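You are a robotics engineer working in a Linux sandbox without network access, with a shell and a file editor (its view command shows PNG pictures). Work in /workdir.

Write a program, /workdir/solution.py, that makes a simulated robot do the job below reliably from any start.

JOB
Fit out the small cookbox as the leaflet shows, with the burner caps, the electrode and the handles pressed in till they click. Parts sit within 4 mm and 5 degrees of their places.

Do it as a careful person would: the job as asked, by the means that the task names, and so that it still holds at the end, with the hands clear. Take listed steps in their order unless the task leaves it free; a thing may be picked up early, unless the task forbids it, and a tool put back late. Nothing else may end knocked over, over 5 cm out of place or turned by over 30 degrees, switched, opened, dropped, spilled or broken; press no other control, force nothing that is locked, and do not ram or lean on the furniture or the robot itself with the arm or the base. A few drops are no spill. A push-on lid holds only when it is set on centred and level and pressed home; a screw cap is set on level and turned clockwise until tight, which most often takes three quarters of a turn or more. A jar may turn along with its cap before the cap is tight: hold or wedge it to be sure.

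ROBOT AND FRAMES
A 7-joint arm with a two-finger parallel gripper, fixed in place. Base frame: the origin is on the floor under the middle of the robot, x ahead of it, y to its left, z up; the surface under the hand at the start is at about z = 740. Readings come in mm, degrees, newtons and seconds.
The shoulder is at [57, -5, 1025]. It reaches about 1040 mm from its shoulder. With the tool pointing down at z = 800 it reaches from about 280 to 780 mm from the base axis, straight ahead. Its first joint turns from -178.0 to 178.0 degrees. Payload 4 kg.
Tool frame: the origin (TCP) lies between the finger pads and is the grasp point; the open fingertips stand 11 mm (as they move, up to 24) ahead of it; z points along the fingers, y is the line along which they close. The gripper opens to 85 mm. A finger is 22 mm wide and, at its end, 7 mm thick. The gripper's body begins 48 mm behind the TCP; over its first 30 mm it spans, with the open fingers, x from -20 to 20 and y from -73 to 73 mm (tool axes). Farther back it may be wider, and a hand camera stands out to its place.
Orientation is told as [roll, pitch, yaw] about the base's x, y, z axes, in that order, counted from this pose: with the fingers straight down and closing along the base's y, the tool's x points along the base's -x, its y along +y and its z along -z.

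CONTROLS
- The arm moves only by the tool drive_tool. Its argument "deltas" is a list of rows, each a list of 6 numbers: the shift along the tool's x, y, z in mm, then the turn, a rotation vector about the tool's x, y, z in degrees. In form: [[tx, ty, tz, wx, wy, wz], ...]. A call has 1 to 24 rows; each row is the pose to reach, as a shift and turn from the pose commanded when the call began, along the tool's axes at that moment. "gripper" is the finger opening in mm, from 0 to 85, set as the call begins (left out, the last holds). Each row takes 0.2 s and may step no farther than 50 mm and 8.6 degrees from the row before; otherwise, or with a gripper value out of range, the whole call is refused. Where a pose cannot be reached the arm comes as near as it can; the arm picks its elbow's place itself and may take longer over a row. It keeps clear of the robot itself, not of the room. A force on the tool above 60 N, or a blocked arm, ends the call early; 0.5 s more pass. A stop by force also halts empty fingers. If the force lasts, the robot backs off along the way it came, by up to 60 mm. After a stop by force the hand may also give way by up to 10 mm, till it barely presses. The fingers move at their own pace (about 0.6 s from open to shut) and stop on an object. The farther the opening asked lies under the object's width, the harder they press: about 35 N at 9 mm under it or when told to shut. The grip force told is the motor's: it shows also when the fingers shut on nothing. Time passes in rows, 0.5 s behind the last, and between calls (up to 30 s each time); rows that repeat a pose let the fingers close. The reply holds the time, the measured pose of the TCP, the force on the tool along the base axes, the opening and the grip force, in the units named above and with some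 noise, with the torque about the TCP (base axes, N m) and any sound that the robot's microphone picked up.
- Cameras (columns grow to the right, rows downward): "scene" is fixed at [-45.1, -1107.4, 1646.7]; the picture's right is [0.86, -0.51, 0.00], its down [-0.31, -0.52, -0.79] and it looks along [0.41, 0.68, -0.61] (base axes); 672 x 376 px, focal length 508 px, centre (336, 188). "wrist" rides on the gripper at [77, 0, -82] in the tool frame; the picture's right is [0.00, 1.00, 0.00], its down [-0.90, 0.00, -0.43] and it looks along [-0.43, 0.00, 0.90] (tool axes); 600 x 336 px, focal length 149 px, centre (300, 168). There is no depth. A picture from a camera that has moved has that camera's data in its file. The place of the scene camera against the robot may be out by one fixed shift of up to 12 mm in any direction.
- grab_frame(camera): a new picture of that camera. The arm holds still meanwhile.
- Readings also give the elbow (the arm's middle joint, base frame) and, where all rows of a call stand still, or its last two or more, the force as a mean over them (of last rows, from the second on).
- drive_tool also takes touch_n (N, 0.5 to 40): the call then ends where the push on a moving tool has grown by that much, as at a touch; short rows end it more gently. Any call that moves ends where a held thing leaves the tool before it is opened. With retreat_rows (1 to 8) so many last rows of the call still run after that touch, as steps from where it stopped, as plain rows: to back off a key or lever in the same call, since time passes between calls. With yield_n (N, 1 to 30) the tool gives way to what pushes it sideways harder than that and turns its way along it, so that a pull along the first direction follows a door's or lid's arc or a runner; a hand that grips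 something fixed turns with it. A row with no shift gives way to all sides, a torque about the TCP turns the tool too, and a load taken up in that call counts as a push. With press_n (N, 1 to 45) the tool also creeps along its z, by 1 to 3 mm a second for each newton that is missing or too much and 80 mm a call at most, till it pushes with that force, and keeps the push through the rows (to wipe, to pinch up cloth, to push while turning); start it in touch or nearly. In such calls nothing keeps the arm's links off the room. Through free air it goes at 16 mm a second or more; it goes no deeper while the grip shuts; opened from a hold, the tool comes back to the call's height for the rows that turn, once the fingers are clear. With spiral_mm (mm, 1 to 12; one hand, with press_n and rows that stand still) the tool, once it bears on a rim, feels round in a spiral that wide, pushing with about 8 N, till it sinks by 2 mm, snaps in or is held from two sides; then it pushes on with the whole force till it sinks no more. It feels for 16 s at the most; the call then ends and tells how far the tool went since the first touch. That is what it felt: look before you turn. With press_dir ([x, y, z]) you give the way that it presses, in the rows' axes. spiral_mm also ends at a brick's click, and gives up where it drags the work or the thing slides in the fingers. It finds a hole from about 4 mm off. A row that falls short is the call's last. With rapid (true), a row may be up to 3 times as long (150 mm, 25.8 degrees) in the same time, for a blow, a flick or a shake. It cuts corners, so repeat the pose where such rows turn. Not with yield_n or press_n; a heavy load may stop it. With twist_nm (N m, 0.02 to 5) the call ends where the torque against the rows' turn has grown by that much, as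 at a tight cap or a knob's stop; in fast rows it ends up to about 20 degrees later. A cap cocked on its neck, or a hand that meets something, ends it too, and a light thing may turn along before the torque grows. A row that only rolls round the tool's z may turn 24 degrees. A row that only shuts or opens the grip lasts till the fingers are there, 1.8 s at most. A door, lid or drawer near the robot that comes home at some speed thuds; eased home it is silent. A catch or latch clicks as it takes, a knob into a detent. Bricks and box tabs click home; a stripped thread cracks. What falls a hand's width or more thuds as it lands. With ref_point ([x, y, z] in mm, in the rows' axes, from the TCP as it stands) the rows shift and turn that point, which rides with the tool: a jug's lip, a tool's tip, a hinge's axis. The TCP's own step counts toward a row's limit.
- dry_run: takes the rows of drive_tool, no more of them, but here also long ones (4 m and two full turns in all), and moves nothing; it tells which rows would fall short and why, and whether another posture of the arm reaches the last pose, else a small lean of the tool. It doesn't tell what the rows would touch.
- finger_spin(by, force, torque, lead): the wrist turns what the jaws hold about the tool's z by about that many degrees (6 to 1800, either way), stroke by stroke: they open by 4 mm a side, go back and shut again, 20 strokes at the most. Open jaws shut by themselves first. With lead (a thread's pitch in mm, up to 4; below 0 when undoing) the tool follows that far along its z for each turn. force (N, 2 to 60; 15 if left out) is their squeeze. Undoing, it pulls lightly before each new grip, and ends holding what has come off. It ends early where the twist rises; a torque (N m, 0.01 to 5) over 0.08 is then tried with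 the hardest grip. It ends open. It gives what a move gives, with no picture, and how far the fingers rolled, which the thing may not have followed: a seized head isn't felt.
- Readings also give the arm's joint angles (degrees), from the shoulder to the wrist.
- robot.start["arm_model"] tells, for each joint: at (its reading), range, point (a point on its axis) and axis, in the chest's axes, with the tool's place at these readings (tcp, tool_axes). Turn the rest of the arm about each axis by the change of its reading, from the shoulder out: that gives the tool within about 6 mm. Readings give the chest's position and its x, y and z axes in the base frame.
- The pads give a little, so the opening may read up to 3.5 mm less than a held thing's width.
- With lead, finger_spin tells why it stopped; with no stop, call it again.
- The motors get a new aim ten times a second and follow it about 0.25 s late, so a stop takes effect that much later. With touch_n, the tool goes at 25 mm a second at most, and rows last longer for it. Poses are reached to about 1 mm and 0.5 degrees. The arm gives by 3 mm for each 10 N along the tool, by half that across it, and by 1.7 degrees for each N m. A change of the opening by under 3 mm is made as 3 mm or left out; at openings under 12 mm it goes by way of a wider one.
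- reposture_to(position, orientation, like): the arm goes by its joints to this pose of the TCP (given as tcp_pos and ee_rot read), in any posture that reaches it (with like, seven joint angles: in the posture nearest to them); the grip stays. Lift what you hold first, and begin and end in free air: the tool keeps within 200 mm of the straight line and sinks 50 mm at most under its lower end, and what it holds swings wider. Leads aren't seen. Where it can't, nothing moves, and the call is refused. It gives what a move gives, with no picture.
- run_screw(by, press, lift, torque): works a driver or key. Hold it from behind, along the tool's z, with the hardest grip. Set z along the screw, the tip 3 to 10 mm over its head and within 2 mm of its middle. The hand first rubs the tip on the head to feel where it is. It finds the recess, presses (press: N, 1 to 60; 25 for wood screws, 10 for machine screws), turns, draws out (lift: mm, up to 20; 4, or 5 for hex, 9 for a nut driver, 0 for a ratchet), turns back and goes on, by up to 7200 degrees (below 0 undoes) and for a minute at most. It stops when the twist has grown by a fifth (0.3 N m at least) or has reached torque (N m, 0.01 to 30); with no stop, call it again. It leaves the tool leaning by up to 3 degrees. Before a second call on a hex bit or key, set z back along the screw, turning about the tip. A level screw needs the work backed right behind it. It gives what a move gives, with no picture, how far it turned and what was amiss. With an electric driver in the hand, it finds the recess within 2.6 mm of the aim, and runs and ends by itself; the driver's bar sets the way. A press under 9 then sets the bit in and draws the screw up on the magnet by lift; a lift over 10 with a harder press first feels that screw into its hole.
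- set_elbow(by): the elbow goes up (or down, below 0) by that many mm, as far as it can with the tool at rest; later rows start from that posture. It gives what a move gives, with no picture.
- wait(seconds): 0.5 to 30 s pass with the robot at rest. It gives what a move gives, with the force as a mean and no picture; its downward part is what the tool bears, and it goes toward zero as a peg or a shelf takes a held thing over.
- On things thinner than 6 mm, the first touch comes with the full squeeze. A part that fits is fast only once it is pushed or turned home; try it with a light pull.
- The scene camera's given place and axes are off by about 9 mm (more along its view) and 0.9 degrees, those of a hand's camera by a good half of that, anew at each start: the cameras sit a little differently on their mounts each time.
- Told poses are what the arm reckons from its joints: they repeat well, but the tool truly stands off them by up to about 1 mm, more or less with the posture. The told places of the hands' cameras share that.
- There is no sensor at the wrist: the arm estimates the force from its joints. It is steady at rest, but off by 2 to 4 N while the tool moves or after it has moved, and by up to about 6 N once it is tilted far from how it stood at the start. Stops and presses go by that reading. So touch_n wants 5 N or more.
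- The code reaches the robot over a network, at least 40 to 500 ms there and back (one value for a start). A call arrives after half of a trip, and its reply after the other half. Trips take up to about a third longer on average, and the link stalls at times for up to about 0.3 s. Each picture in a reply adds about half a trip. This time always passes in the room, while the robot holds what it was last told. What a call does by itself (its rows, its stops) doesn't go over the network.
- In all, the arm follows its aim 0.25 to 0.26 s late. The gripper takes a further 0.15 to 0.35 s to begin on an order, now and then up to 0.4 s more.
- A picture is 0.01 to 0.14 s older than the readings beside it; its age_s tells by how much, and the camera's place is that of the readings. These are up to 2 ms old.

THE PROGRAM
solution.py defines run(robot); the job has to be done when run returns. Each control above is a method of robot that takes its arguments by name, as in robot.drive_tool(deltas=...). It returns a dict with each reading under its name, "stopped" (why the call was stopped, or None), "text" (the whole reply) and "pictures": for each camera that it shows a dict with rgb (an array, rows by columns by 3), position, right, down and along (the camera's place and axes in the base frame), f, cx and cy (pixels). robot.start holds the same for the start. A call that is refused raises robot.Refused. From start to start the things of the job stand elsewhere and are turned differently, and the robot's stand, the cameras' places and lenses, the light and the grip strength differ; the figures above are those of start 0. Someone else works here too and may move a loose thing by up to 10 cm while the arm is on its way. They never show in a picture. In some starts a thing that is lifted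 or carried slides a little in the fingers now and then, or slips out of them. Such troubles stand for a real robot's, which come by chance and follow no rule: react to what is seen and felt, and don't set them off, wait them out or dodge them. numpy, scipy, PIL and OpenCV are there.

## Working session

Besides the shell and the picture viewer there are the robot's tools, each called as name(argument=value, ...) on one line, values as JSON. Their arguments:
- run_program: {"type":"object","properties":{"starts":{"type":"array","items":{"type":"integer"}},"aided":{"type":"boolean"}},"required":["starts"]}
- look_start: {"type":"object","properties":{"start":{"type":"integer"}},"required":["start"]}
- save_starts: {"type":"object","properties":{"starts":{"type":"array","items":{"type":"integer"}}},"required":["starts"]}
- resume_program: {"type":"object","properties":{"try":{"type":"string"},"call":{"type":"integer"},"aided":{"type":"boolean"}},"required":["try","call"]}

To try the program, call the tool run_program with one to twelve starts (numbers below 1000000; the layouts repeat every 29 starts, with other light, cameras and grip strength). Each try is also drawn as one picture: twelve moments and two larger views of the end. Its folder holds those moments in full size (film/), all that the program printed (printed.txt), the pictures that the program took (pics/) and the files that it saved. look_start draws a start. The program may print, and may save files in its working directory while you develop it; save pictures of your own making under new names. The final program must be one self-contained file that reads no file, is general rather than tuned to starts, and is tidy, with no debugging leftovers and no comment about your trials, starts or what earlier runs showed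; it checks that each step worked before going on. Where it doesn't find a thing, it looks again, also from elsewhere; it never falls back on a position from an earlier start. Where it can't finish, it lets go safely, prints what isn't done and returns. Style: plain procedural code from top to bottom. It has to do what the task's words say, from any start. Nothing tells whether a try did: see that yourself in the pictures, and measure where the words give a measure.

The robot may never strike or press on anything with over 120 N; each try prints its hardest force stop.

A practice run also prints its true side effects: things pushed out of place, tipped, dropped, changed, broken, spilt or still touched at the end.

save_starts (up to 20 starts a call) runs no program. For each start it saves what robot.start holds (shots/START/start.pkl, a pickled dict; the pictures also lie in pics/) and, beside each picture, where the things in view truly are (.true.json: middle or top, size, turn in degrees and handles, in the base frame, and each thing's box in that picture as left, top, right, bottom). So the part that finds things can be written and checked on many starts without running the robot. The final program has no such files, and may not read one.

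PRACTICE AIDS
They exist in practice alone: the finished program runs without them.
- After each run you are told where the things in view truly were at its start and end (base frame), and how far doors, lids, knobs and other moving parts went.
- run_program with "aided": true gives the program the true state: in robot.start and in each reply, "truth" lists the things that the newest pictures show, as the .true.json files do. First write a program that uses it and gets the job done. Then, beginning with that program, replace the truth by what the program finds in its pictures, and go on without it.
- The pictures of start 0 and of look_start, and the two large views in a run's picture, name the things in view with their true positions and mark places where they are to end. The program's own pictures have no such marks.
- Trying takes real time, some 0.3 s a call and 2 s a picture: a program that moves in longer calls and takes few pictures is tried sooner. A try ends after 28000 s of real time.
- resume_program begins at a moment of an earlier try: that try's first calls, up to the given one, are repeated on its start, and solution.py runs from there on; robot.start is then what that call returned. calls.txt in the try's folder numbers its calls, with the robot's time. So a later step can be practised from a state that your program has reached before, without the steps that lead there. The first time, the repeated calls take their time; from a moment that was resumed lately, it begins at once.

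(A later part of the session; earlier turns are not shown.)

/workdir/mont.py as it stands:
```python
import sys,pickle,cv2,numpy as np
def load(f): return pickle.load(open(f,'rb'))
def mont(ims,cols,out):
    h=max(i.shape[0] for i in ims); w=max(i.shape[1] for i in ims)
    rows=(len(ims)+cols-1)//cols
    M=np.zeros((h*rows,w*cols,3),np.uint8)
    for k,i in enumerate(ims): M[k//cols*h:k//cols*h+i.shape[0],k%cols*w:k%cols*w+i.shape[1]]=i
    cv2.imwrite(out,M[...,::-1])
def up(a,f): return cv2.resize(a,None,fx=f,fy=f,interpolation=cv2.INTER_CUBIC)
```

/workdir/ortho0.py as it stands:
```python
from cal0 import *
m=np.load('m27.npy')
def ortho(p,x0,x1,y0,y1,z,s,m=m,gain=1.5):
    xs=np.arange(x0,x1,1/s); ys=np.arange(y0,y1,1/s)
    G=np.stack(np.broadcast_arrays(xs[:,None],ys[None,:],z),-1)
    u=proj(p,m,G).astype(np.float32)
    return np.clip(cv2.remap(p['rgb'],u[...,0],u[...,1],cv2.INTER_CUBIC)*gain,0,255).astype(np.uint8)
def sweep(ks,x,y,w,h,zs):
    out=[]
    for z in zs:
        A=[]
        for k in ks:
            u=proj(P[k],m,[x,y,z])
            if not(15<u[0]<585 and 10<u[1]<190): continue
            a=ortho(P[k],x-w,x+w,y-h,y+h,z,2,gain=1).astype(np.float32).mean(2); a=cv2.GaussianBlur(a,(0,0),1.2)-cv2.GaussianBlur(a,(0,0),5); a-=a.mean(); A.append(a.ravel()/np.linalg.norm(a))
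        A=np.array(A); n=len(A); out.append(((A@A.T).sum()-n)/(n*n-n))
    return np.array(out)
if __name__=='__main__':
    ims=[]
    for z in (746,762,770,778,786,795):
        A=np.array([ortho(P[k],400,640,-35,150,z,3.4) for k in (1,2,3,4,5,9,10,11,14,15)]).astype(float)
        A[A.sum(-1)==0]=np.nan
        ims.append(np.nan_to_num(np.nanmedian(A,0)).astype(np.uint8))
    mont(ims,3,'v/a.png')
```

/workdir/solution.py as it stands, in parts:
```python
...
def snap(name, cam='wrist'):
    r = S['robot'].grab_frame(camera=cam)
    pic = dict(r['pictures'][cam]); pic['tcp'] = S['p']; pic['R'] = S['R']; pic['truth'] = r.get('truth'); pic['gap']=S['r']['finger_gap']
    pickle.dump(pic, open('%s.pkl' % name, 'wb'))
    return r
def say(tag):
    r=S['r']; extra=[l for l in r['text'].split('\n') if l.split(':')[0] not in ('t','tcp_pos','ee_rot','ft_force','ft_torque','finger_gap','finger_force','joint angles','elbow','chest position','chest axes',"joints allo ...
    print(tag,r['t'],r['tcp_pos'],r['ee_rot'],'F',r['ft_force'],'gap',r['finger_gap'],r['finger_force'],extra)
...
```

View /workdir/v/a.png

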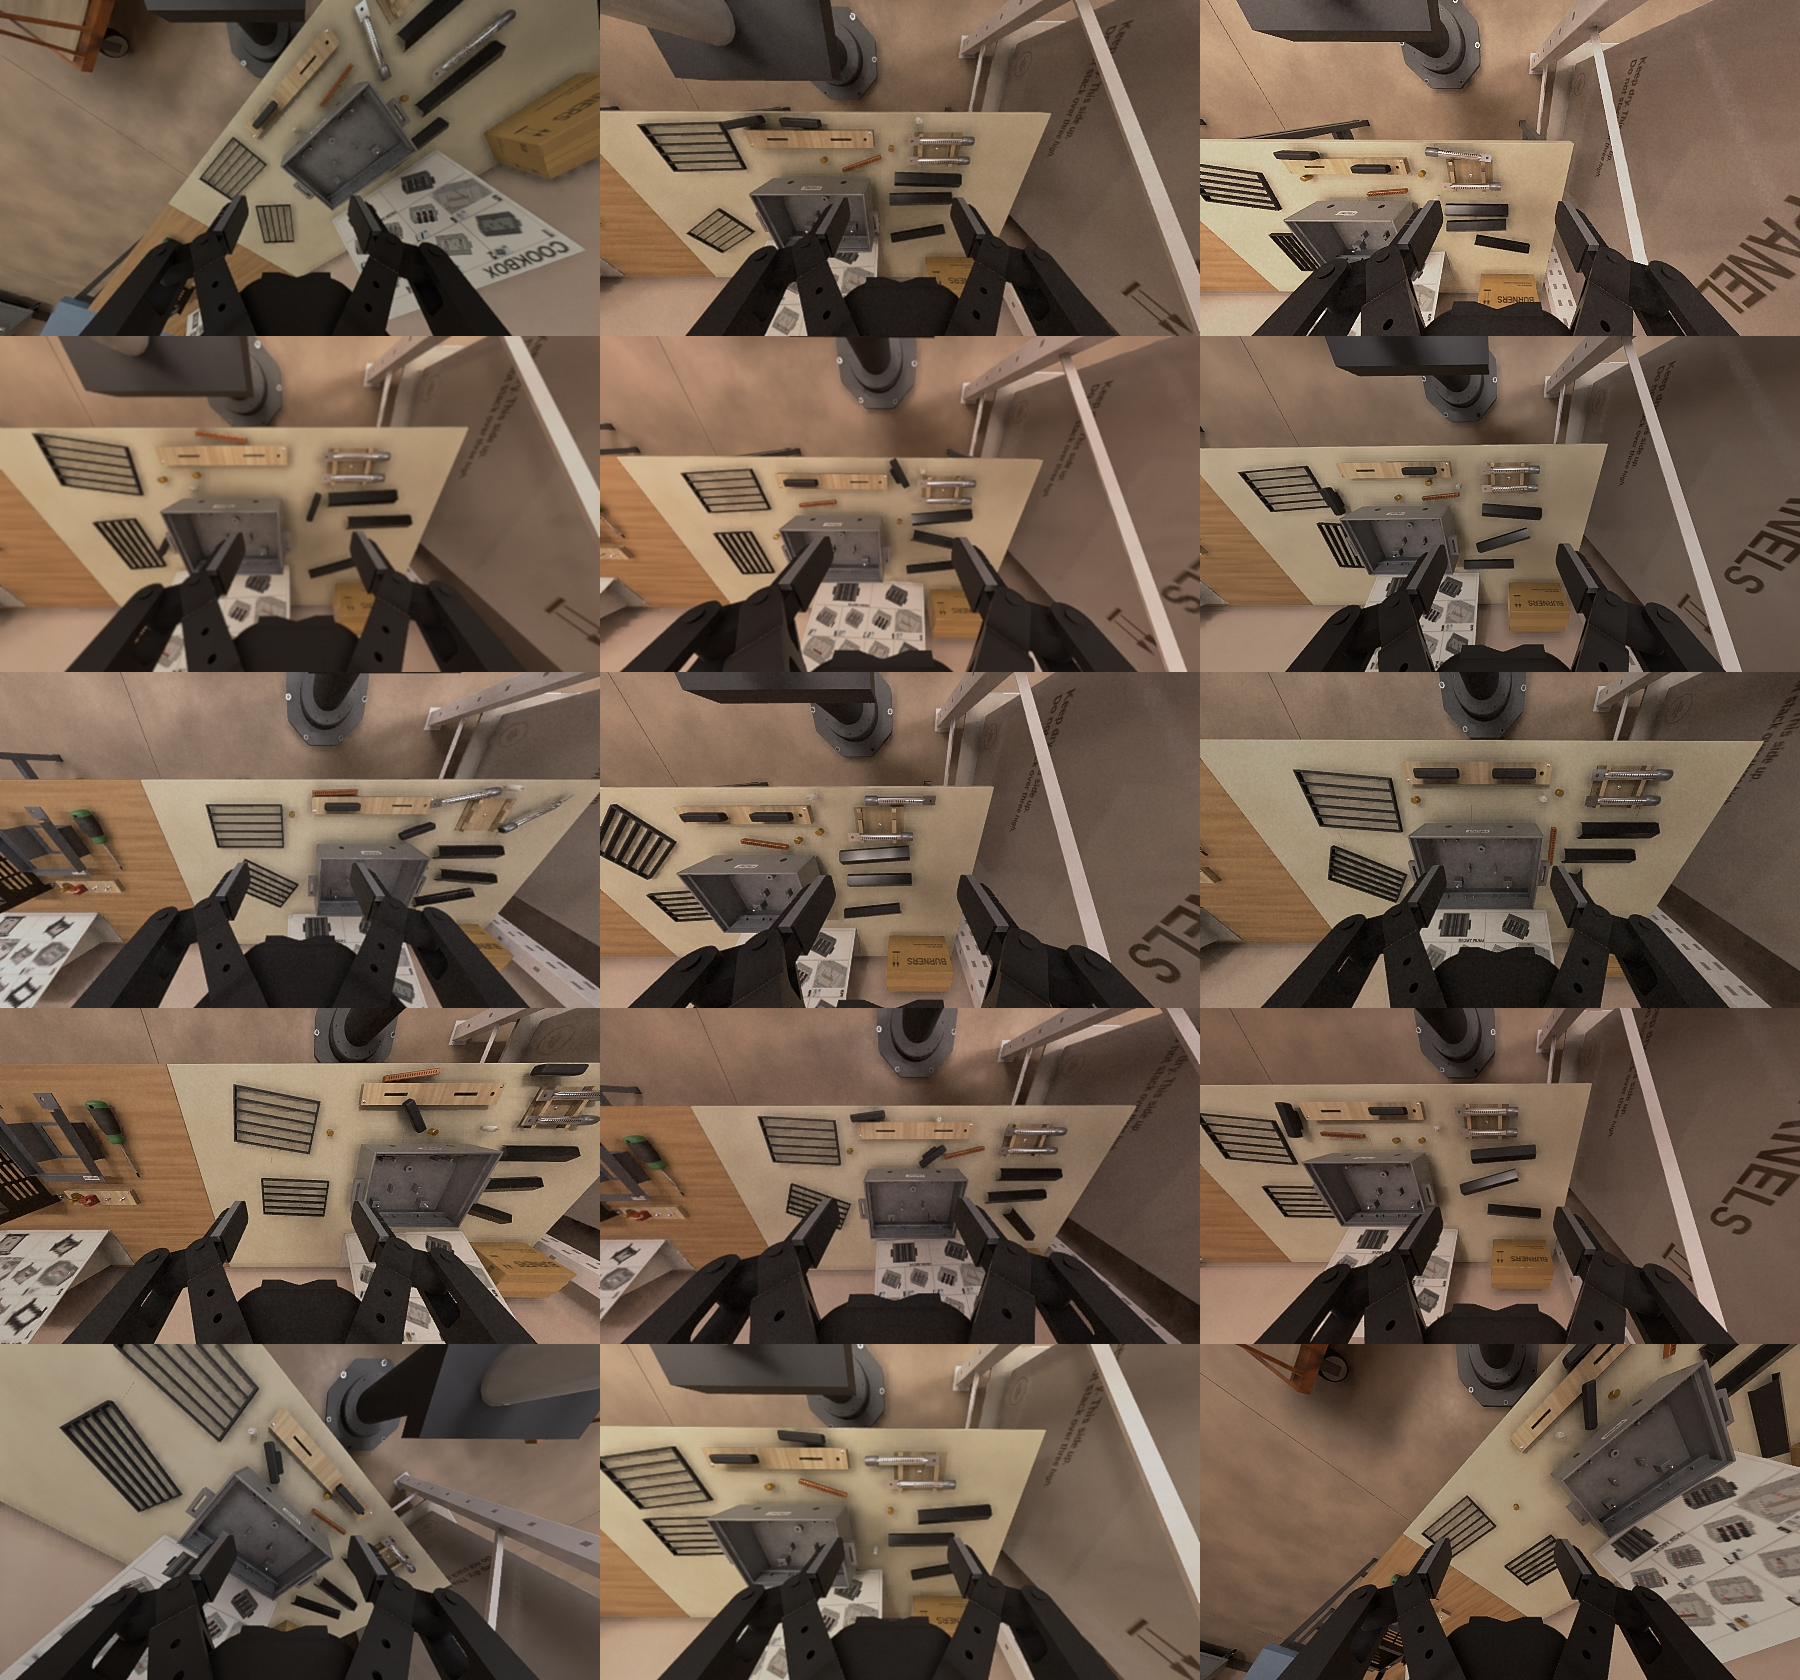

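```bash
mkdir -p /workdir/src /workdir/old && cd /workdir && mv cal0.py fitbox.py ortho0.py m27.npy box.pkl all.txt old/ && cat > src/a_core.py <<'EOF'
"""Fits out the small cookbox: burners, caps, tube, electrode, tents, grates and handles.

Poses are 4x4 matrices in the base frame; lengths are in mm and angles in degrees.
"""
from itertools import product
from types import SimpleNamespace

import cv2
import numpy as np
from numpy.linalg import inv, norm
from scipy.spatial import ConvexHull
from scipy.spatial.transform import Rotation

S = SimpleNamespace()                       # all that is known about the robot and the table

DOWN = np.diag([-1.0, 1.0, -1.0, 1.0])      # fingers straight down, closing along y
UPPER_ARM, FOREARM, HAND = 420.8, 314.4, 309.5
POSE_NOISE = np.diag(np.square([0.35, 0.35, 0.35, 0.2, 0.2, 0.2]))


# ---------------------------------------------------------------- poses

def shift(x=0.0, y=0.0, z=0.0):
    pose = np.eye(4)
    pose[:3, 3] = x, y, z
    return pose


def turn(x=0.0, y=0.0, z=0.0):
    """The rotation by this rotation vector."""
    pose = np.eye(4)
    pose[:3, :3] = cv2.Rodrigues(np.radians([x, y, z], dtype=float))[0]
    return pose


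def rotvec(pose):
    return Rotation.from_matrix(pose[..., :3, :3]).as_rotvec(degrees=True)


def apply(pose, points):
    """Points carried by one pose or by a stack of poses."""
    points = np.asarray(points, float)
    place = pose[..., :3, 3] if points.ndim == 1 else pose[..., None, :3, 3]
    return points @ np.swapaxes(pose[..., :3, :3], -1, -2) + place


def nudged(pose, step):
    """The pose shifted by step[:3] and turned in place by step[3:], in the outer axes."""
    result = turn(*step[3:]) @ pose
    result[:3, 3] = pose[:3, 3] + step[:3]
    return result


def between(start, end):
    """The step that nudges one pose into the other."""
    return np.r_[end[:3, 3] - start[:3, 3], rotvec(end @ inv(start))]


def wrapped(angle):
    return (angle + 180) % 360 - 180


def unit(vectors):
    return vectors / np.maximum(norm(vectors, axis=-1, keepdims=True), 1e-9)


def lean_and_yaw(pose):
    """Splits a rotation into a yaw followed by a lean about a level axis."""
    axis = np.cross([0, 0, 1], pose[:3, 2])
    lean = unit(axis) * np.degrees(np.arctan2(norm(axis), pose[2, 2]))
    level = turn(*-lean) @ pose
    return lean, np.degrees(np.arctan2(level[1, 0], level[0, 0]))


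# ---------------------------------------------------------------- the arm

def bearing(points):
    """Direction and level distance from the shoulder."""
    d = np.asarray(points)[..., :2] - S.shoulder[:2]
    return np.degrees(np.arctan2(d[..., 1], d[..., 0])), norm(d, axis=-1)


def arm_cost(poses):
    """How awkward tool poses are with the elbow up; infinite where they are out of reach."""
    along = poses[:, :3, 2]
    wrist = poses[:, :3, 3] - HAND * along - S.shoulder
    span = norm(wrist, axis=1)
    fold = (span ** 2 + FOREARM ** 2 - UPPER_ARM ** 2) / (2 * span * FOREARM)
    slope = np.arcsin(wrist[:, 2] / span) - np.arccos(np.clip(fold, -1, 1))
    outward = unit(wrist * [1, 1, 0])
    forearm = outward * np.cos(slope)[:, None] + np.outer(np.sin(slope), [0, 0, 1])
    bend = np.degrees(np.arccos(np.clip((forearm * along).sum(1), -1, 1)))
    side = np.cross([0, 0, 1], outward)
    hinge = np.cross(forearm, along)
    hinge = hinge * np.sign((hinge * side).sum(1))[:, None] + 0.5 * side
    roll = np.degrees(np.arctan2((hinge * poses[:, :3, 0]).sum(1), -(hinge * poses[:, :3, 1]).sum(1)))
    cost = (roll / 160) ** 2 + np.maximum(abs(roll) - 150, 0) / 4
    cost += np.maximum(span - 705, 0) / 10 + np.maximum(275 - span, 0) / 12
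    return np.where((span > 251) & (span < 727) & (bend < 113), cost, np.inf)


def read(reply, aim=None):
    """Takes in a reply and updates the estimate of the pose that the arm is commanded to."""
    S.reply = reply
    S.tool = shift(*reply["tcp_pos"])
    S.tool[:3, :3] = Rotation.from_euler("xyz", reply["ee_rot"], degrees=True).as_matrix()
    S.tool = S.tool @ DOWN
    S.gap = reply["finger_gap"]
    S.heard += " ".join(line for line in reply["text"].splitlines() if line.startswith("heard"))
    miss = np.zeros(6) if aim is None else between(aim, S.tool)
    if aim is None or reply["stopped"] or norm(miss[:3]) > 6 or norm(miss[3:]) > 3:
        S.aim, S.doubt = S.tool, POSE_NOISE
        return False
    lever = np.eye(6)
    lever[:3, 3:] = np.radians(np.cross(np.eye(3), aim[:3, 3] - S.aim[:3, 3]).T)
    doubt = lever @ S.doubt @ lever.T + 0.01 * POSE_NOISE
    gain = doubt @ inv(doubt + POSE_NOISE * (1 + (norm(reply["ft_force"]) / 6) ** 4))
    S.aim, S.doubt = nudged(aim, gain @ miss), doubt - gain @ doubt
    return True


def rows_for(poses):
    steps = [inv(S.aim) @ pose for pose in poses]
    return [np.r_[step[:3, 3], rotvec(step)].tolist() for step in steps]


def drive(poses, **options):
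    """Runs through the poses, one per row. True if the arm got to the last of them."""
    for first in range(0, len(poses), 24):
        part = poses[first:first + 24]
        if not read(S.robot.drive_tool(deltas=rows_for(part), **options), part[-1]):
            return False
    return True


def line(start, end, step=40.0):
    change = between(start, end)
    count = int(max(norm(change[:3]) / step, norm(change[3:]) / 7)) + 1
    return [nudged(start, change * (k + 1) / count) for k in range(count)]


def move(goal, step=40.0, **options):
    return drive(line(S.aim, goal, step), **options)


def set_gap(gap):
    drive([S.aim] * 2, gripper=float(np.clip(gap, 0, 85)))


def swing(start, goal):
    """Poses from start to goal that turn the hand the way round that its last joint allows."""
    (lean0, yaw0), (lean1, yaw1) = lean_and_yaw(start @ DOWN), lean_and_yaw(goal @ DOWN)
    middle0, middle1 = (bearing(apply(pose, [0, 0, -HAND]))[0] - 180 for pose in (start, goal))
    roll = S.reply["joint angles"][6]
    yaw0 = middle0 + roll + wrapped(yaw0 - middle0 - roll)
    yaw1 = middle1 + wrapped(yaw1 - middle1)
    way = goal[:3, 3] - start[:3, 3]
    count = int(max(norm(way) / 38, np.hypot(yaw1 - yaw0, norm(lean1 - lean0)) / 6.8)) + 1
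    nearest = min(260, bearing(start[:3, 3])[1], bearing(goal[:3, 3])[1])
    poses = []
    for part in np.arange(1, count + 1) / count:
        place = start[:3, 3] + part * way
        out = place[:2] - S.shoulder[:2]
        place[:2] += unit(out) * max(0, nearest - norm(out))
        lean, yaw = lean0 + part * (lean1 - lean0), yaw0 + part * (yaw1 - yaw0)
        poses.append(shift(*place) @ turn(*lean) @ turn(z=yaw) @ DOWN)
    return poses


EOF
cat > collect.py <<'EOF'
import pickle
def go(goal, **o):
    path=swing(S.aim,goal); full=[]; a=S.aim
    for p in path: full+=line(a,p); a=p
    ok=drive(full,**o)
    print(ok,S.reply['t'],between(goal,S.tool).round(2),between(goal,S.aim).round(2),S.reply['joint angles'],arm_cost(goal[None]).round(2))
    if not ok: print(S.reply['text'])
def vp(target,dist,spin=0,out=0,side=0):
    az,r=bearing(target)
    T=shift(*target)@turn(z=az)@turn(side,-out,0)@turn(z=180+spin)@DOWN@shift(-77,0,81-dist)
    return T
def run(robot):
    S.robot=robot; S.heard=''; read(robot.start); S.shoulder=np.array([60,0,1025.])
    D=[]; TR={}
    def keep(r,tag):
        p=dict(r['pictures']['wrist']); p.update(tool=S.tool,gap=S.gap,tag=tag,truth=r.get('truth')); D.append(p)
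        for t in r['truth']: TR[t['name']]=t
    def snap(tag): keep(robot.grab_frame(camera='wrist'),tag)
    keep(robot.start,'start')
    az,r=bearing(S.tool[:3,3])
    for da,sp in((0,90),(-14,0),(14,0)):
        go(vp(apply(shift(60,0,0)@turn(z=az+da),[480,0,740]),380,sp,10),gripper=0); snap('high')
    b=TR['small cookbox']; B=shift(*b['centre'][:2],740)@turn(z=b['yaw']+90)
    c=apply(B,[0,0,50])
    for d,sp,out,side in((270,0,0,0),(220,70,0,15),(210,150,0,0),(220,0,25,0),(210,-150,0,0),(220,-70,0,-15)):
        go(vp(c,d,sp,out,side)@shift(20,0,0)); snap('cal')
    for x,y in((-190,0),(-170,-230),(-170,-440),(90,-440),(60,-250),(60,250),(90,440),(-170,440),(-170,230)):
        t=apply(B,[x,y,0]); az,r=bearing(t)
        go(vp(t,245,0,np.clip((r-680)/8,0,25)+np.clip((r-310)/4,-20,0))); snap('sur')
    pickle.dump(D,open('views.pkl','wb'))
EOF
cat src/a_core.py collect.py > solution.py
```

```text
(no output)
```

run_program(starts=[1,3,10,15], aided=true)

```text
start 1: the program ran to its end; ended at 51 s after 36 calls; force stops 0; side effects: none; picture: runs/010_start1/film.png
truly, at the start (base frame, mm): short burner middle [226.0, 376.0, 750.0], turned 123.0 degrees; small grate middle [562.0, -24.0, 745.0], turned 45.0 degrees; short burner middle [235.0, 596.0, 750.0], turned -136.0 degrees; small grate middle [807.0, 106.0, 745.0], turned 93.0 degrees; short heat tent middle [159.0, 510.0, 752.0], turned 42.0 degrees; short heat tent middle [475.0, 550.0, 752.0], turned 49.0 degrees; short heat tent middle [303.0, 601.0, 752.0], turned 46.0 degrees; crossover tube middle [311.0, 295.0, 747.0], turned 143.0 degrees; burner cap middle [340.0, 481.0, 749.0], turned -159.0 degrees; carry handle middle [70.0, 347.0, 750.0], turned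 46.0 degrees; carry handle middle [379.0, 110.0, 763.0], turned 45.0 degrees; spark electrode middle [422.0, 189.0, 760.0], turned -163.0 degrees; small cookbox middle [479.0, 325.0, 786.0], turned -45.0 degrees
truly, at the end (base frame, mm): short burner middle [226.0, 376.0, 750.0], turned 123.0 degrees; small grate middle [562.0, -24.0, 745.0], turned 45.0 degrees; short burner middle [235.0, 596.0, 750.0], turned -136.0 degrees; small grate middle [807.0, 106.0, 745.0], turned 93.0 degrees; short heat tent middle [159.0, 510.0, 752.0], turned 42.0 degrees; short heat tent middle [475.0, 550.0, 752.0], turned 49.0 degrees; short heat tent middle [303.0, 601.0, 752.0], turned 46.0 degrees; crossover tube middle [311.0, 295.0, 747.0], turned 143.0 degrees; burner cap middle [340.0, 481.0, 749.0], turned -159.0 degrees; carry handle middle [70.0, 347.0, 750.0], turned 46.0 degrees; carry handle middle [379.0, 110.0, 763.0], turned 45.0 degrees; spark electrode middle [422.0, 189.0, 760.0], turned -163.0 degrees; small cookbox middle [479.0, 325.0, 786.0], turned -45.0 degrees
True 2.4 [-0.26 -0.24  0.24 -0.09 -0.05 -0.13] [-0.16 -0.2   0.16 -0.06 -0.02 -0.09] [2.3, 12.5, -19.5, 96.2, 3.1, 62.1, 97.5] [0.41]
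True 6.2 [-0.69 -0.39  0.71  0.19  0.05  0.2 ] [-0.25 -0.16  0.3  -0.02  0.08  0.03] [6.5, 1.2, -8.9, 111.1, -0.1, 57.7, 0.6] [0.]
True 8.0 [-0.01 -0.04  0.01 -0.07 -0.07  0.15] [-0.03 -0.05 -0.02 -0.01 -0.01  0.03] [21.1, 1.9, -23.2, 110.6, 1.1, 57.7, -0.7] [0.]
True 9.7 [ 0.54  0.34 -0.6   0.14 -0.02 -0.1 ] [ 0.18  0.04 -0.14 -0.01 -0.01 -0.04] [25.1, 27.0, -19.1, 85.7, 9.1, 68.7, -7.8] [0.]
True 12.6 [-0.05  0.56  0.1   0.    0.07  0.16] [-0.04  0.22  0.03  0.03  0.    0.04] [-1.5, 44.4, -39.4, 78.6, 12.5, 67.2, 73.3] [0.34]
True 15.7 [-0.27  0.37 -0.5   0.1   0.01  0.  ] [-0.12  0.09 -0.14 -0.    0.03  0.02] [13.2, 51.4, -49.4, 66.1, 37.4, 77.6, 129.3] [1.62]
True 21.0 [-0.26 -0.13  0.11  0.08  0.19 -0.11] [-0.07 -0.01  0.04  0.01  0.03 -0.01] [31.4, 15.5, -7.3, 129.8, 11.2, 10.1, -11.0] [0.]
True 26.3 [-0.04  0.13 -0.2  -0.13 -0.05 -0.1 ] [-0.    0.01 -0.06 -0.02 -0.   -0.  ] [56.0, 44.7, 31.5, 68.1, -22.4, 73.1, -137.9] [1.62]
True 29.4 [ 0.16  0.04  0.4   0.05 -0.17 -0.01] [ 0.04  0.02  0.08  0.02 -0.01 -0.01] [66.4, 38.5, 18.2, 80.3, 3.7, 66.1, -85.4] [0.34]
True 32.0 [ 0.33 -0.2  -0.7   0.25 -0.19 -0.11] [ 0.11 -0.06 -0.32  0.04 -0.05  0.02] [29.7, 6.9, -4.0, 130.1, 0.6, 42.7, -0.4] [0.]
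True 34.7 [ 0.25  0.85  0.6   0.1   0.01 -0.12] [ 0.08  0.12  0.19 -0.02 -0.01  0.02] [11.7, 20.5, 8.6, 110.3, -4.0, 49.4, 4.1] [0.]
True 36.6 [ 0.34  0.81 -0.1   0.05  0.3  -0.01] [ 0.22  0.22 -0.1   0.01  0.02  0.04] [-2.7, 38.7, 12.9, 78.3, -8.9, 64.2, 6.8] [0.]
True 39.2 [-0.44 -1.53  0.09 -0.01  0.09 -0.18] [-0.14 -0.52  0.02 -0.01  0.   -0.08] [9.3, 48.4, 8.3, 65.4, -8.0, 52.1, 5.0] [0.]
True 41.8 [ 0.78 -0.41 -0.4   0.12 -0.07  0.07] [ 0.13 -0.07 -0.08 -0.    0.   -0.01] [19.3, 44.5, 5.9, 66.4, -4.6, 69.2, 3.2] [0.]
True 44.9 [ 0.84 -0.17 -0.6   0.04 -0.13  0.01] [ 0.29  0.11 -0.35 -0.02 -0.03 -0.03] [58.8, 38.1, -6.0, 79.4, 4.3, 62.6, -3.0] [0.]
True 46.6 [-0.41 -0.42 -0.17 -0.23  0.16  0.08] [-0.23 -0.19 -0.1  -0.02  0.01  0.03] [71.9, 47.4, -9.1, 62.8, 7.5, 65.4, -4.4] [0.]
True 48.9 [ 0.49 -0.34  0.4   0.2  -0.09  0.13] [ 0.08 -0.1   0.16  0.01  0.01  0.02] [81.4, 27.2, -13.9, 100.2, 8.0, 53.3, -7.1] [0.]
True 50.7 [ 0.3  -0.92  0.4   0.03  0.09  0.03] [ 0.05 -0.17  0.12 -0.01  0.01  0.02] [62.6, 12.9, -7.9, 122.1, 2.4, 45.2, -2.2] [0.]

start 3: the program crashed; ended at 8 s after 6 calls; force stops 0; side effects: none; picture: runs/010_start3/film.png
truly, at the start (base frame, mm): short burner middle [414.0, 245.0, 751.0], turned -6.0 degrees; small grate middle [521.0, -434.0, 745.0], turned -10.0 degrees; short burner middle [503.0, 269.0, 759.0], turned 180.0 degrees; small grate middle [812.0, -382.0, 745.0], turned -90.0 degrees; short heat tent middle [599.0, 278.0, 752.0], turned 0.0 degrees; short heat tent middle [665.0, 273.0, 752.0], turned 3.0 degrees; short heat tent middle [754.0, 358.0, 752.0], turned 166.0 degrees; crossover tube middle [533.0, 18.0, 747.0], turned -84.0 degrees; burner cap middle [470.0, 134.0, 749.0], turned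 132.0 degrees; burner cap middle [485.0, -194.0, 749.0], turned 34.0 degrees; carry handle middle [446.0, 19.0, 763.0], turned 0.0 degrees; carry handle middle [412.0, -160.0, 757.0], turned -2.0 degrees; spark electrode middle [549.0, 165.0, 760.0], turned -61.0 degrees
truly, at the end (base frame, mm): short burner middle [414.0, 245.0, 751.0], turned -6.0 degrees; small grate middle [521.0, -434.0, 745.0], turned -10.0 degrees; short burner middle [503.0, 269.0, 759.0], turned 180.0 degrees; small grate middle [812.0, -382.0, 745.0], turned -90.0 degrees; short heat tent middle [599.0, 278.0, 752.0], turned 0.0 degrees; short heat tent middle [665.0, 273.0, 752.0], turned 3.0 degrees; short heat tent middle [754.0, 358.0, 752.0], turned 166.0 degrees; crossover tube middle [533.0, 18.0, 747.0], turned -84.0 degrees; burner cap middle [470.0, 134.0, 749.0], turned 132.0 degrees; burner cap middle [485.0, -194.0, 749.0], turned 34.0 degrees; carry handle middle [446.0, 19.0, 763.0], turned 0.0 degrees; carry handle middle [412.0, -160.0, 757.0], turned -2.0 degrees; spark electrode middle [549.0, 165.0, 760.0], turned -61.0 degrees
True 2.0 [-0.02 -0.14  0.24  0.04  0.36  0.03] [-0.01 -0.07  0.08 -0.01  0.16  0.  ] [44.9, 11.4, 8.9, 96.7, -4.8, 62.5, 105.2] [0.41]
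True 6.0 [ 0.56 -0.03 -0.09  0.25 -0.19 -0.06] [ 0.25 -0.01 -0.14  0.07 -0.07  0.04] [49.7, 0.6, 14.6, 111.9, -0.4, 57.3, 0.7] [0.]
True 7.8 [-1.01  0.08 -0.19 -0.35 -0.26 -0.14] [-0.26  0.02 -0.19 -0.07 -0.06 -0.01] [63.0, 1.2, -1.0, 111.1, 0.6, 57.9, -0.7] [0.]
Traceback (most recent call last):
  File "solution.py", line 192, in run
    b=TR['small cookbox']; B=shift(*b['centre'][:2],740)@turn(z=b['yaw']+90)
      ~~^^^^^^^^^^^^^^^^^
KeyError: 'small cookbox'

start 10: the program ran to its end; ended at 65 s after 37 calls; force stops 0; side effects: none; picture: runs/010_start10/film.png
truly, at the start (base frame, mm): short burner middle [349.0, 319.0, 759.0], turned 180.0 degrees; small grate middle [407.0, -373.0, 745.0], turned 170.0 degrees; short burner middle [403.0, 319.0, 759.0], turned 180.0 degrees; small grate middle [637.0, -327.0, 745.0], turned -3.0 degrees; short heat tent middle [490.0, 338.0, 752.0], turned -1.0 degrees; short heat tent middle [588.0, 305.0, 752.0], turned 3.0 degrees; short heat tent middle [690.0, 298.0, 752.0], turned -18.0 degrees; crossover tube middle [308.0, -62.0, 747.0], turned -83.0 degrees; burner cap middle [431.0, 34.0, 749.0], turned -2.0 degrees; burner cap middle [433.0, -232.0, 749.0], turned -131.0 degrees; carry handle middle [302.0, 239.0, 757.0], turned -1.0 degrees; carry handle middle [392.0, -38.0, 760.0], turned 132.0 degrees; spark electrode middle [422.0, 161.0, 760.0], turned -10.0 degrees; small cookbox middle [569.0, -9.0, 786.0], turned -90.0 degrees
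truly, at the end (base frame, mm): short burner middle [349.0, 319.0, 759.0], turned 180.0 degrees; small grate middle [407.0, -373.0, 745.0], turned 170.0 degrees; short burner middle [403.0, 319.0, 759.0], turned 180.0 degrees; small grate middle [637.0, -327.0, 745.0], turned -3.0 degrees; short heat tent middle [490.0, 338.0, 752.0], turned -1.0 degrees; short heat tent middle [588.0, 305.0, 752.0], turned 3.0 degrees; short heat tent middle [690.0, 298.0, 752.0], turned -18.0 degrees; crossover tube middle [308.0, -62.0, 747.0], turned -83.0 degrees; burner cap middle [431.0, 34.0, 749.0], turned -2.0 degrees; burner cap middle [433.0, -232.0, 749.0], turned -131.0 degrees; carry handle middle [302.0, 239.0, 757.0], turned -1.0 degrees; carry handle middle [392.0, -38.0, 760.0], turned 132.0 degrees; spark electrode middle [422.0, 161.0, 760.0], turned -10.0 degrees; small cookbox middle [569.0, -9.0, 786.0], turned -90.0 degrees
True 8.5 [-0.1  -0.03  0.04  0.06  0.08  0.32] [-0.03 -0.08  0.03  0.02  0.03  0.1 ] [-62.8, 12.3, -15.0, 96.2, 1.6, 62.2, 99.3] [0.41]
True 12.9 [ 0.36  0.1  -0.29 -0.    0.   -0.18] [ 0.13  0.1  -0.13 -0.01 -0.03 -0.05] [-55.6, 1.1, -2.8, 111.3, 0.1, 57.6, -0.2] [0.]
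True 15.3 [ 0.34  0.23 -0.29 -0.23  0.21  0.07] [ 0.11  0.03 -0.2  -0.06  0.04 -0.02] [-40.1, 1.7, -15.9, 110.8, 1.0, 57.7, -0.8] [0.]
True 17.8 [-0.31  0.49 -0.5  -0.1   0.1   0.01] [-0.24  0.15 -0.3  -0.03  0.04  0.04] [-19.9, 25.6, -28.0, 89.7, 12.8, 67.9, -11.6] [0.]
True 21.4 [ 0.24 -0.35 -0.1  -0.06 -0.22 -0.1 ] [ 0.12 -0.14  0.   -0.02 -0.03 -0.02] [-46.5, 44.9, -48.4, 83.3, 18.6, 66.0, 68.3] [0.34]
True 25.0 [0.25 0.37 0.1  0.41 0.1  0.01] [0.03 0.1  0.07 0.04 0.01 0.  ] [-30.5, 52.4, -58.4, 71.2, 43.1, 78.6, 124.3] [1.64]
True 30.9 [ 0.49  0.15  0.71  0.    0.1  -0.09] [ 0.11  0.07  0.19  0.03  0.02 -0.02] [-13.8, 13.7, -14.8, 132.9, 23.4, 9.6, -23.1] [0.]
True 36.7 [-0.36  0.58  0.2  -0.22 -0.01 -0.19] [-0.09  0.13  0.04 -0.01 -0.01  0.02] [12.8, 40.3, 20.2, 73.4, -13.7, 68.7, -143.2] [1.64]
True 40.5 [ 0.34 -0.44  1.2   0.15 -0.19 -0.18] [ 0.12 -0.05  0.3   0.05 -0.01 -0.03] [21.3, 35.4, 5.9, 84.5, 11.9, 65.0, -93.0] [0.34]
True 44.0 [-0.33 -0.17 -0.1  -0.11 -0.2   0.22] [-0.04 -0.1  -0.08 -0.01 -0.02  0.02] [-10.8, 4.1, -9.5, 133.3, 1.2, 42.5, -0.9] [0.]
True 46.5 [-0.67 -0.47  0.4   0.16 -0.12  0.08] [-0.11 -0.05  0.11 -0.01  0.01 -0.01] [-34.3, 15.2, 1.7, 118.5, -0.9, 46.4, 1.5] [0.]
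True 49.0 [-1.   -0.35 -0.9   0.22  0.04  0.05] [-0.36  0.03 -0.44  0.07  0.01 -0.05] [-47.4, 31.7, 9.1, 91.2, -5.7, 57.7, 5.3] [0.]
True 51.4 [ 0.49  0.17  0.31 -0.11  0.18 -0.38] [ 0.11  0.03  0.13 -0.02 -0.01  0.01] [-35.0, 47.2, 3.9, 63.9, -3.1, 60.4, 1.6] [0.]
True 53.7 [ 0.08 -0.4   0.9  -0.31 -0.19 -0.13] [ 0.02 -0.08  0.23 -0.01 -0.04 -0.01] [-23.9, 38.9, 1.0, 77.1, -0.5, 63.7, 0.4] [0.]
True 57.3 [ 0.4   0.33  0.   -0.22  0.01  0.15] [ 0.17  0.03 -0.04 -0.01 -0.   -0.01] [16.4, 39.1, -11.7, 78.0, 8.4, 63.8, -6.1] [0.]
True 59.7 [-0.11  0.29 -0.38  0.03 -0.05  0.26] [-0.1   0.05 -0.18 -0.02 -0.    0.02] [29.4, 48.0, -13.5, 63.5, 11.5, 62.4, -6.6] [0.]
True 62.4 [-0.4  -0.58  0.8   0.1  -0.2  -0.11] [-0.15 -0.13  0.33  0.03  0.02  0.02] [38.1, 31.7, -20.7, 93.6, 12.9, 56.9, -11.4] [0.]
True 64.9 [-0.2  -0.95  0.    0.08  0.05  0.1 ] [-0.03 -0.17  0.    0.    0.    0.02] [19.0, 15.0, -16.5, 119.8, 5.7, 45.9, -5.8] [0.]

start 15: the program ran to its end; ended at 58 s after 36 calls; force stops 0; side effects: none; picture: runs/010_start15/film.png
truly, at the start (base frame, mm): short burner middle [92.0, 401.0, 759.0], turned -135.0 degrees; small grate middle [681.0, -113.0, 745.0], turned 39.0 degrees; short burner middle [49.0, 535.0, 752.0], turned 49.0 degrees; small grate middle [816.0, 156.0, 745.0], turned 43.0 degrees; short heat tent middle [205.0, 499.0, 752.0], turned 44.0 degrees; short heat tent middle [277.0, 540.0, 752.0], turned 48.0 degrees; short heat tent middle [375.0, 647.0, 752.0], turned 135.0 degrees; crossover tube middle [213.0, 338.0, 747.0], turned -162.0 degrees; burner cap middle [331.0, 266.0, 749.0], turned -24.0 degrees; burner cap middle [599.0, 67.0, 749.0], turned 131.0 degrees; carry handle middle [258.0, 179.0,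 757.0], turned -139.0 degrees; carry handle middle [357.0, 210.0, 759.0], turned 112.0 degrees; spark electrode middle [411.0, 157.0, 760.0], turned -161.0 degrees; small cookbox middle [479.0, 325.0, 786.0], turned -45.0 degrees
truly, at the end (base frame, mm): short burner middle [92.0, 401.0, 759.0], turned -135.0 degrees; small grate middle [681.0, -113.0, 745.0], turned 39.0 degrees; short burner middle [49.0, 535.0, 752.0], turned 49.0 degrees; small grate middle [816.0, 156.0, 745.0], turned 43.0 degrees; short heat tent middle [205.0, 499.0, 752.0], turned 44.0 degrees; short heat tent middle [277.0, 540.0, 752.0], turned 48.0 degrees; short heat tent middle [375.0, 647.0, 752.0], turned 135.0 degrees; crossover tube middle [213.0, 338.0, 747.0], turned -162.0 degrees; burner cap middle [331.0, 266.0, 749.0], turned -24.0 degrees; burner cap middle [599.0, 67.0, 749.0], turned 131.0 degrees; carry handle middle [258.0, 179.0, 757.0], turned -139.0 degrees; carry handle middle [357.0, 210.0, 759.0], turned 112.0 degrees; spark electrode middle [411.0, 157.0, 760.0], turned -161.0 degrees; small cookbox middle [479.0, 325.0, 786.0], turned -45.0 degrees
True 3.2 [-0.18  0.27  0.04  0.19  0.31  0.06] [-0.12  0.16 -0.02  0.09  0.16  0.01] [-42.9, 16.3, -43.6, 95.3, 11.5, 63.3, 89.8] [0.41]
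True 7.4 [ 0.35 -0.44  0.11 -0.06 -0.29 -0.14] [ 0.15 -0.18 -0.02 -0.04 -0.08  0.01] [-37.8, 1.9, -26.9, 110.8, 1.2, 57.3, -1.0] [0.]
True 9.5 [-0.59  0.61 -0.39 -0.04 -0.22 -0.16] [-0.14  0.15 -0.21 -0.03 -0.06 -0.  ] [-21.5, 2.5, -39.3, 110.6, 2.3, 57.3, -2.2] [0.]
True 11.8 [ 0.14  0.44 -0.1   0.1   0.2   0.1 ] [ 0.05  0.1  -0.    0.01  0.03 -0.01] [9.6, 33.0, -46.2, 84.9, 24.1, 72.5, -20.5] [0.]
True 15.0 [ 0.25 -0.44  0.5   0.1   0.1   0.16] [ 0.1  -0.07  0.16  0.01 -0.02 -0.01] [-11.1, 54.8, -65.5, 78.2, 34.5, 73.7, 57.0] [0.34]
True 18.4 [ 0.23 -0.33 -0.5  -0.2  -0.03  0.2 ] [ 0.06 -0.11 -0.21 -0.04  0.   -0.  ] [7.9, 60.7, -72.0, 65.6, 56.1, 87.7, 120.0] [1.62]
True 24.0 [ 0.04 -0.23  0.31  0.33 -0.13  0.09] [ 0.   -0.03  0.07  0.02 -0.    0.01] [10.6, 18.4, -32.8, 129.5, 49.5, 13.9, -48.3] [0.]
True 29.6 [-0.34 -0.67 -0.2   0.09 -0.04 -0.2 ] [-0.05 -0.11 -0.06 -0.01  0.   -0.01] [37.6, 42.7, -5.6, 67.3, 3.9, 70.1, -155.4] [1.62]
True 32.9 [-0.54 -0.46 -0.2   0.1  -0.09  0.19] [-0.14 -0.1  -0.06 -0.   -0.01  0.04] [45.5, 39.5, -18.3, 79.5, 27.0, 70.5, -103.4] [0.34]
True 36.0 [ 0.23 -0.3  -0.5   0.06 -0.08  0.19] [ 0.12 -0.12 -0.21  0.02 -0.04  0.03] [-18.3, 15.2, -60.9, 128.6, 18.8, 45.3, -21.3] [0.]
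True 38.1 [ 0.35 -0.65 -0.2   0.27  0.33  0.08] [ 0.1  -0.08 -0.12  0.02  0.03  0.01] [-27.0, 27.7, -44.1, 108.7, 23.2, 53.3, -22.8] [0.]
True 40.3 [-0.46  0.11  0.    0.    0.   -0.11] [-0.16 -0.04 -0.01  0.    0.   -0.02] [-29.0, 43.4, -35.4, 77.5, 25.6, 67.0, -19.0] [0.]
True 43.3 [-0.74 -1.33 -0.11  0.01 -0.11 -0.18] [-0.18 -0.46 -0.05 -0.01  0.01 -0.07] [-10.0, 53.1, -34.8, 64.5, 34.3, 56.5, -20.1] [0.]
True 46.0 [ 0.18  0.39 -0.7  -0.19 -0.06 -0.13] [ 0.03  0.06 -0.18 -0.03  0.01 -0.  ] [-0.9, 50.4, -39.0, 65.2, 30.4, 74.1, -19.1] [0.]
True 50.2 [-0.36  0.43  1.5   0.04 -0.13 -0.09] [-0.04  0.06  0.85  0.08  0.04 -0.  ] [37.5, 46.8, -48.4, 78.3, 35.5, 70.4, -26.2] [0.]
True 52.1 [ 0.49 -0.02 -0.57 -0.25  0.06 -0.23] [ 0.2   0.09 -0.31 -0.03 -0.01 -0.02] [56.6, 55.3, -47.9, 61.6, 40.5, 73.2, -23.0] [0.]
True 55.3 [-0.21  0.56 -0.8  -0.2   0.09  0.13] [-0.01  0.15 -0.34 -0.   -0.03 -0.02] [55.8, 39.4, -57.2, 98.7, 36.7, 62.9, -33.2] [0.]
True 57.2 [ 0.1  -0.32 -0.2   0.22  0.02  0.03] [ 0.02 -0.06 -0.08  0.02 -0.    0.01] [22.1, 24.0, -61.5, 121.0, 27.6, 50.2, -30.1] [0.]
```

```bash
ls /workdir/runs
```

```text
003_start1
004_start27
005_start27
006_start27
007_start2
008_start9
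009_start11
010_start1
010_start10
010_start15
010_start3
```

```bash
cd /workdir && python -c "
from mont import *
for s in (1,10,15):
    D=load(f'runs/010_start{s}/views.pkl'); T={}
    for p in D:
        for t in p['truth']: T[t['name'],tuple(t['centre'])]=t
    print(s,len(T),[len(p['truth']) for p in D])
    for k in sorted(T):
        if not any(w in k[0] for w in('burner','tent','grate','tube','electrode')) or 'cap' in k[0]: print({a:b for a,b in T[k].items() if a!='box'})
print({k:v for k,v in D[5].items() if k not in('rgb','truth')})
mont([p['rgb'] for p in D[1:]],3,'v/a.png')"
```

```text
1 17 [13, 13, 14, 13, 15, 15, 14, 14, 14, 14, 13, 13, 14, 15, 15, 15, 14, 12, 13]
{'name': 'burner cap', 'centre': [340.0, 481.0, 749.0], 'size': [16.0, 16.0, 18.0], 'yaw': -159.0, 'tilt': 0, 'foot_top_z': [740.0, 757.0]}
{'name': 'burner cap', 'centre': [659.0, 233.0, 749.0], 'size': [16.0, 16.0, 18.0], 'yaw': -72.0, 'tilt': 0, 'foot_top_z': [740.0, 757.0]}
{'name': 'carry handle', 'centre': [70.0, 347.0, 750.0], 'size': [20.0, 90.0, 34.0], 'yaw': 46.0, 'tilt': 90, 'foot_top_z': [740.0, 760.0]}
{'name': 'carry handle', 'centre': [379.0, 110.0, 763.0], 'size': [20.0, 90.0, 34.0], 'yaw': 45.0, 'tilt': 0, 'foot_top_z': [746.0, 780.0]}
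{'name': 'cookbox leaflet', 'centre': [700.0, 546.0, 873.0], 'size': [420.0, 193.0, 265.0], 'yaw': -45.0, 'tilt': 0, 'foot_top_z': [740.0, 1005.0]}
{'name': 'cross screwdriver', 'centre': [953.0, -304.0, 755.0], 'size': [204.0, 34.0, 31.0], 'yaw': 45.0, 'tilt': 0, 'foot_top_z': [740.0, 771.0], 'handles': [[913.0, -344.0, 755.0]]}
{'name': 'small cookbox', 'centre': [479.0, 325.0, 786.0], 'size': [332.0, 218.0, 92.0], 'yaw': -45.0, 'tilt': 0, 'foot_top_z': [740.0, 832.0]}
10 17 [14, 13, 13, 14, 15, 15, 15, 15, 15, 15, 14, 14, 14, 15, 15, 16, 16, 13, 14]
{'name': 'burner cap', 'centre': [431.0, 34.0, 749.0], 'size': [16.0, 16.0, 18.0], 'yaw': -2.0, 'tilt': 0, 'foot_top_z': [740.0, 757.0]}
{'name': 'burner cap', 'centre': [433.0, -232.0, 749.0], 'size': [16.0, 16.0, 18.0], 'yaw': -131.0, 'tilt': 0, 'foot_top_z': [740.0, 757.0]}
{'name': 'carry handle', 'centre': [302.0, 239.0, 757.0], 'size': [20.0, 90.0, 34.0], 'yaw': -1.0, 'tilt': 0, 'foot_top_z': [740.0, 774.0]}
{'name': 'carry handle', 'centre': [392.0, -38.0, 760.0], 'size': [20.0, 90.0, 34.0], 'yaw': 132.0, 'tilt': 13, 'foot_top_z': [736.0, 784.0]}
{'name': 'cookbox leaflet', 'centre': [880.0, 63.0, 873.0], 'size': [420.0, 193.0, 265.0], 'yaw': -89.0, 'tilt': 0, 'foot_top_z': [740.0, 1005.0]}
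{'name': 'cross screwdriver', 'centre': [459.0, -788.0, 755.0], 'size': [204.0, 34.0, 31.0], 'yaw': 0.0, 'tilt': 0, 'foot_top_z': [740.0, 771.0], 'handles': [[403.0, -788.0, 755.0]]}
{'name': 'small cookbox', 'centre': [569.0, -9.0, 786.0], 'size': [332.0, 218.0, 92.0], 'yaw': -90.0, 'tilt': 0, 'foot_top_z': [740.0, 832.0]}
15 17 [14, 12, 13, 14, 14, 13, 14, 15, 13, 13, 13, 14, 14, 12, 13, 13, 12, 13, 14]
{'name': 'burner cap', 'centre': [331.0, 266.0, 749.0], 'size': [16.0, 16.0, 18.0], 'yaw': -24.0, 'tilt': 0, 'foot_top_z': [740.0, 757.0]}
{'name': 'burner cap', 'centre': [599.0, 67.0, 749.0], 'size': [16.0, 16.0, 18.0], 'yaw': 131.0, 'tilt': 0, 'foot_top_z': [740.0, 757.0]}
{'name': 'carry handle', 'centre': [258.0, 179.0, 757.0], 'size': [20.0, 90.0, 34.0], 'yaw': -139.0, 'tilt': 0, 'foot_top_z': [740.0, 774.0]}
{'name': 'carry handle', 'centre': [357.0, 210.0, 759.0], 'size': [20.0, 90.0, 34.0], 'yaw': 112.0, 'tilt': 6, 'foot_top_z': [737.0, 781.0]}
{'name': 'cookbox leaflet', 'centre': [664.0, 541.0, 873.0], 'size': [420.0, 193.0, 265.0], 'yaw': -36.0, 'tilt': 0, 'foot_top_z': [740.0, 1005.0]}
{'name': 'cross screwdriver', 'centre': [953.0, -304.0, 755.0], 'size': [204.0, 34.0, 31.0], 'yaw': 45.0, 'tilt': 0, 'foot_top_z': [740.0, 771.0], 'handles': [[913.0, -344.0, 755.0]]}
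{'name': 'small cookbox', 'centre': [479.0, 325.0, 786.0], 'size': [332.0, 218.0, 92.0], 'yaw': -45.0, 'tilt': 0, 'foot_top_z': [740.0, 832.0]}
{'position': array([ 508. ,  297.6, 1007.6]), 'right': array([ 0.9445,  0.3162, -0.0892]), 'down': array([ 0.3278, -0.9242,  0.1961]), 'along': array([-0.0204, -0.2145, -0.9765]), 'f': 148.6, 'cx': 300.0, 'cy': 168.0, 'age_s': 0.021, 'tool': array([[-2.88288689e-01,  9.43940636e-01, -1.60828193e-01,
         5.17600000e+02],
       [ 9.25588417e-01,  3.17737611e-01,  2.05739866e-01,
         2.43300000e+02],
       [ 2.45307386e-01, -8.95482365e-02, -9.65300678e-01,
         9.10900000e+02],
       [ 0.00000000e+00,  0.00000000e+00,  0.00000000e+00,
         1.00000000e+00]]), 'gap': 0.0, 'tag': 'cal'}
```

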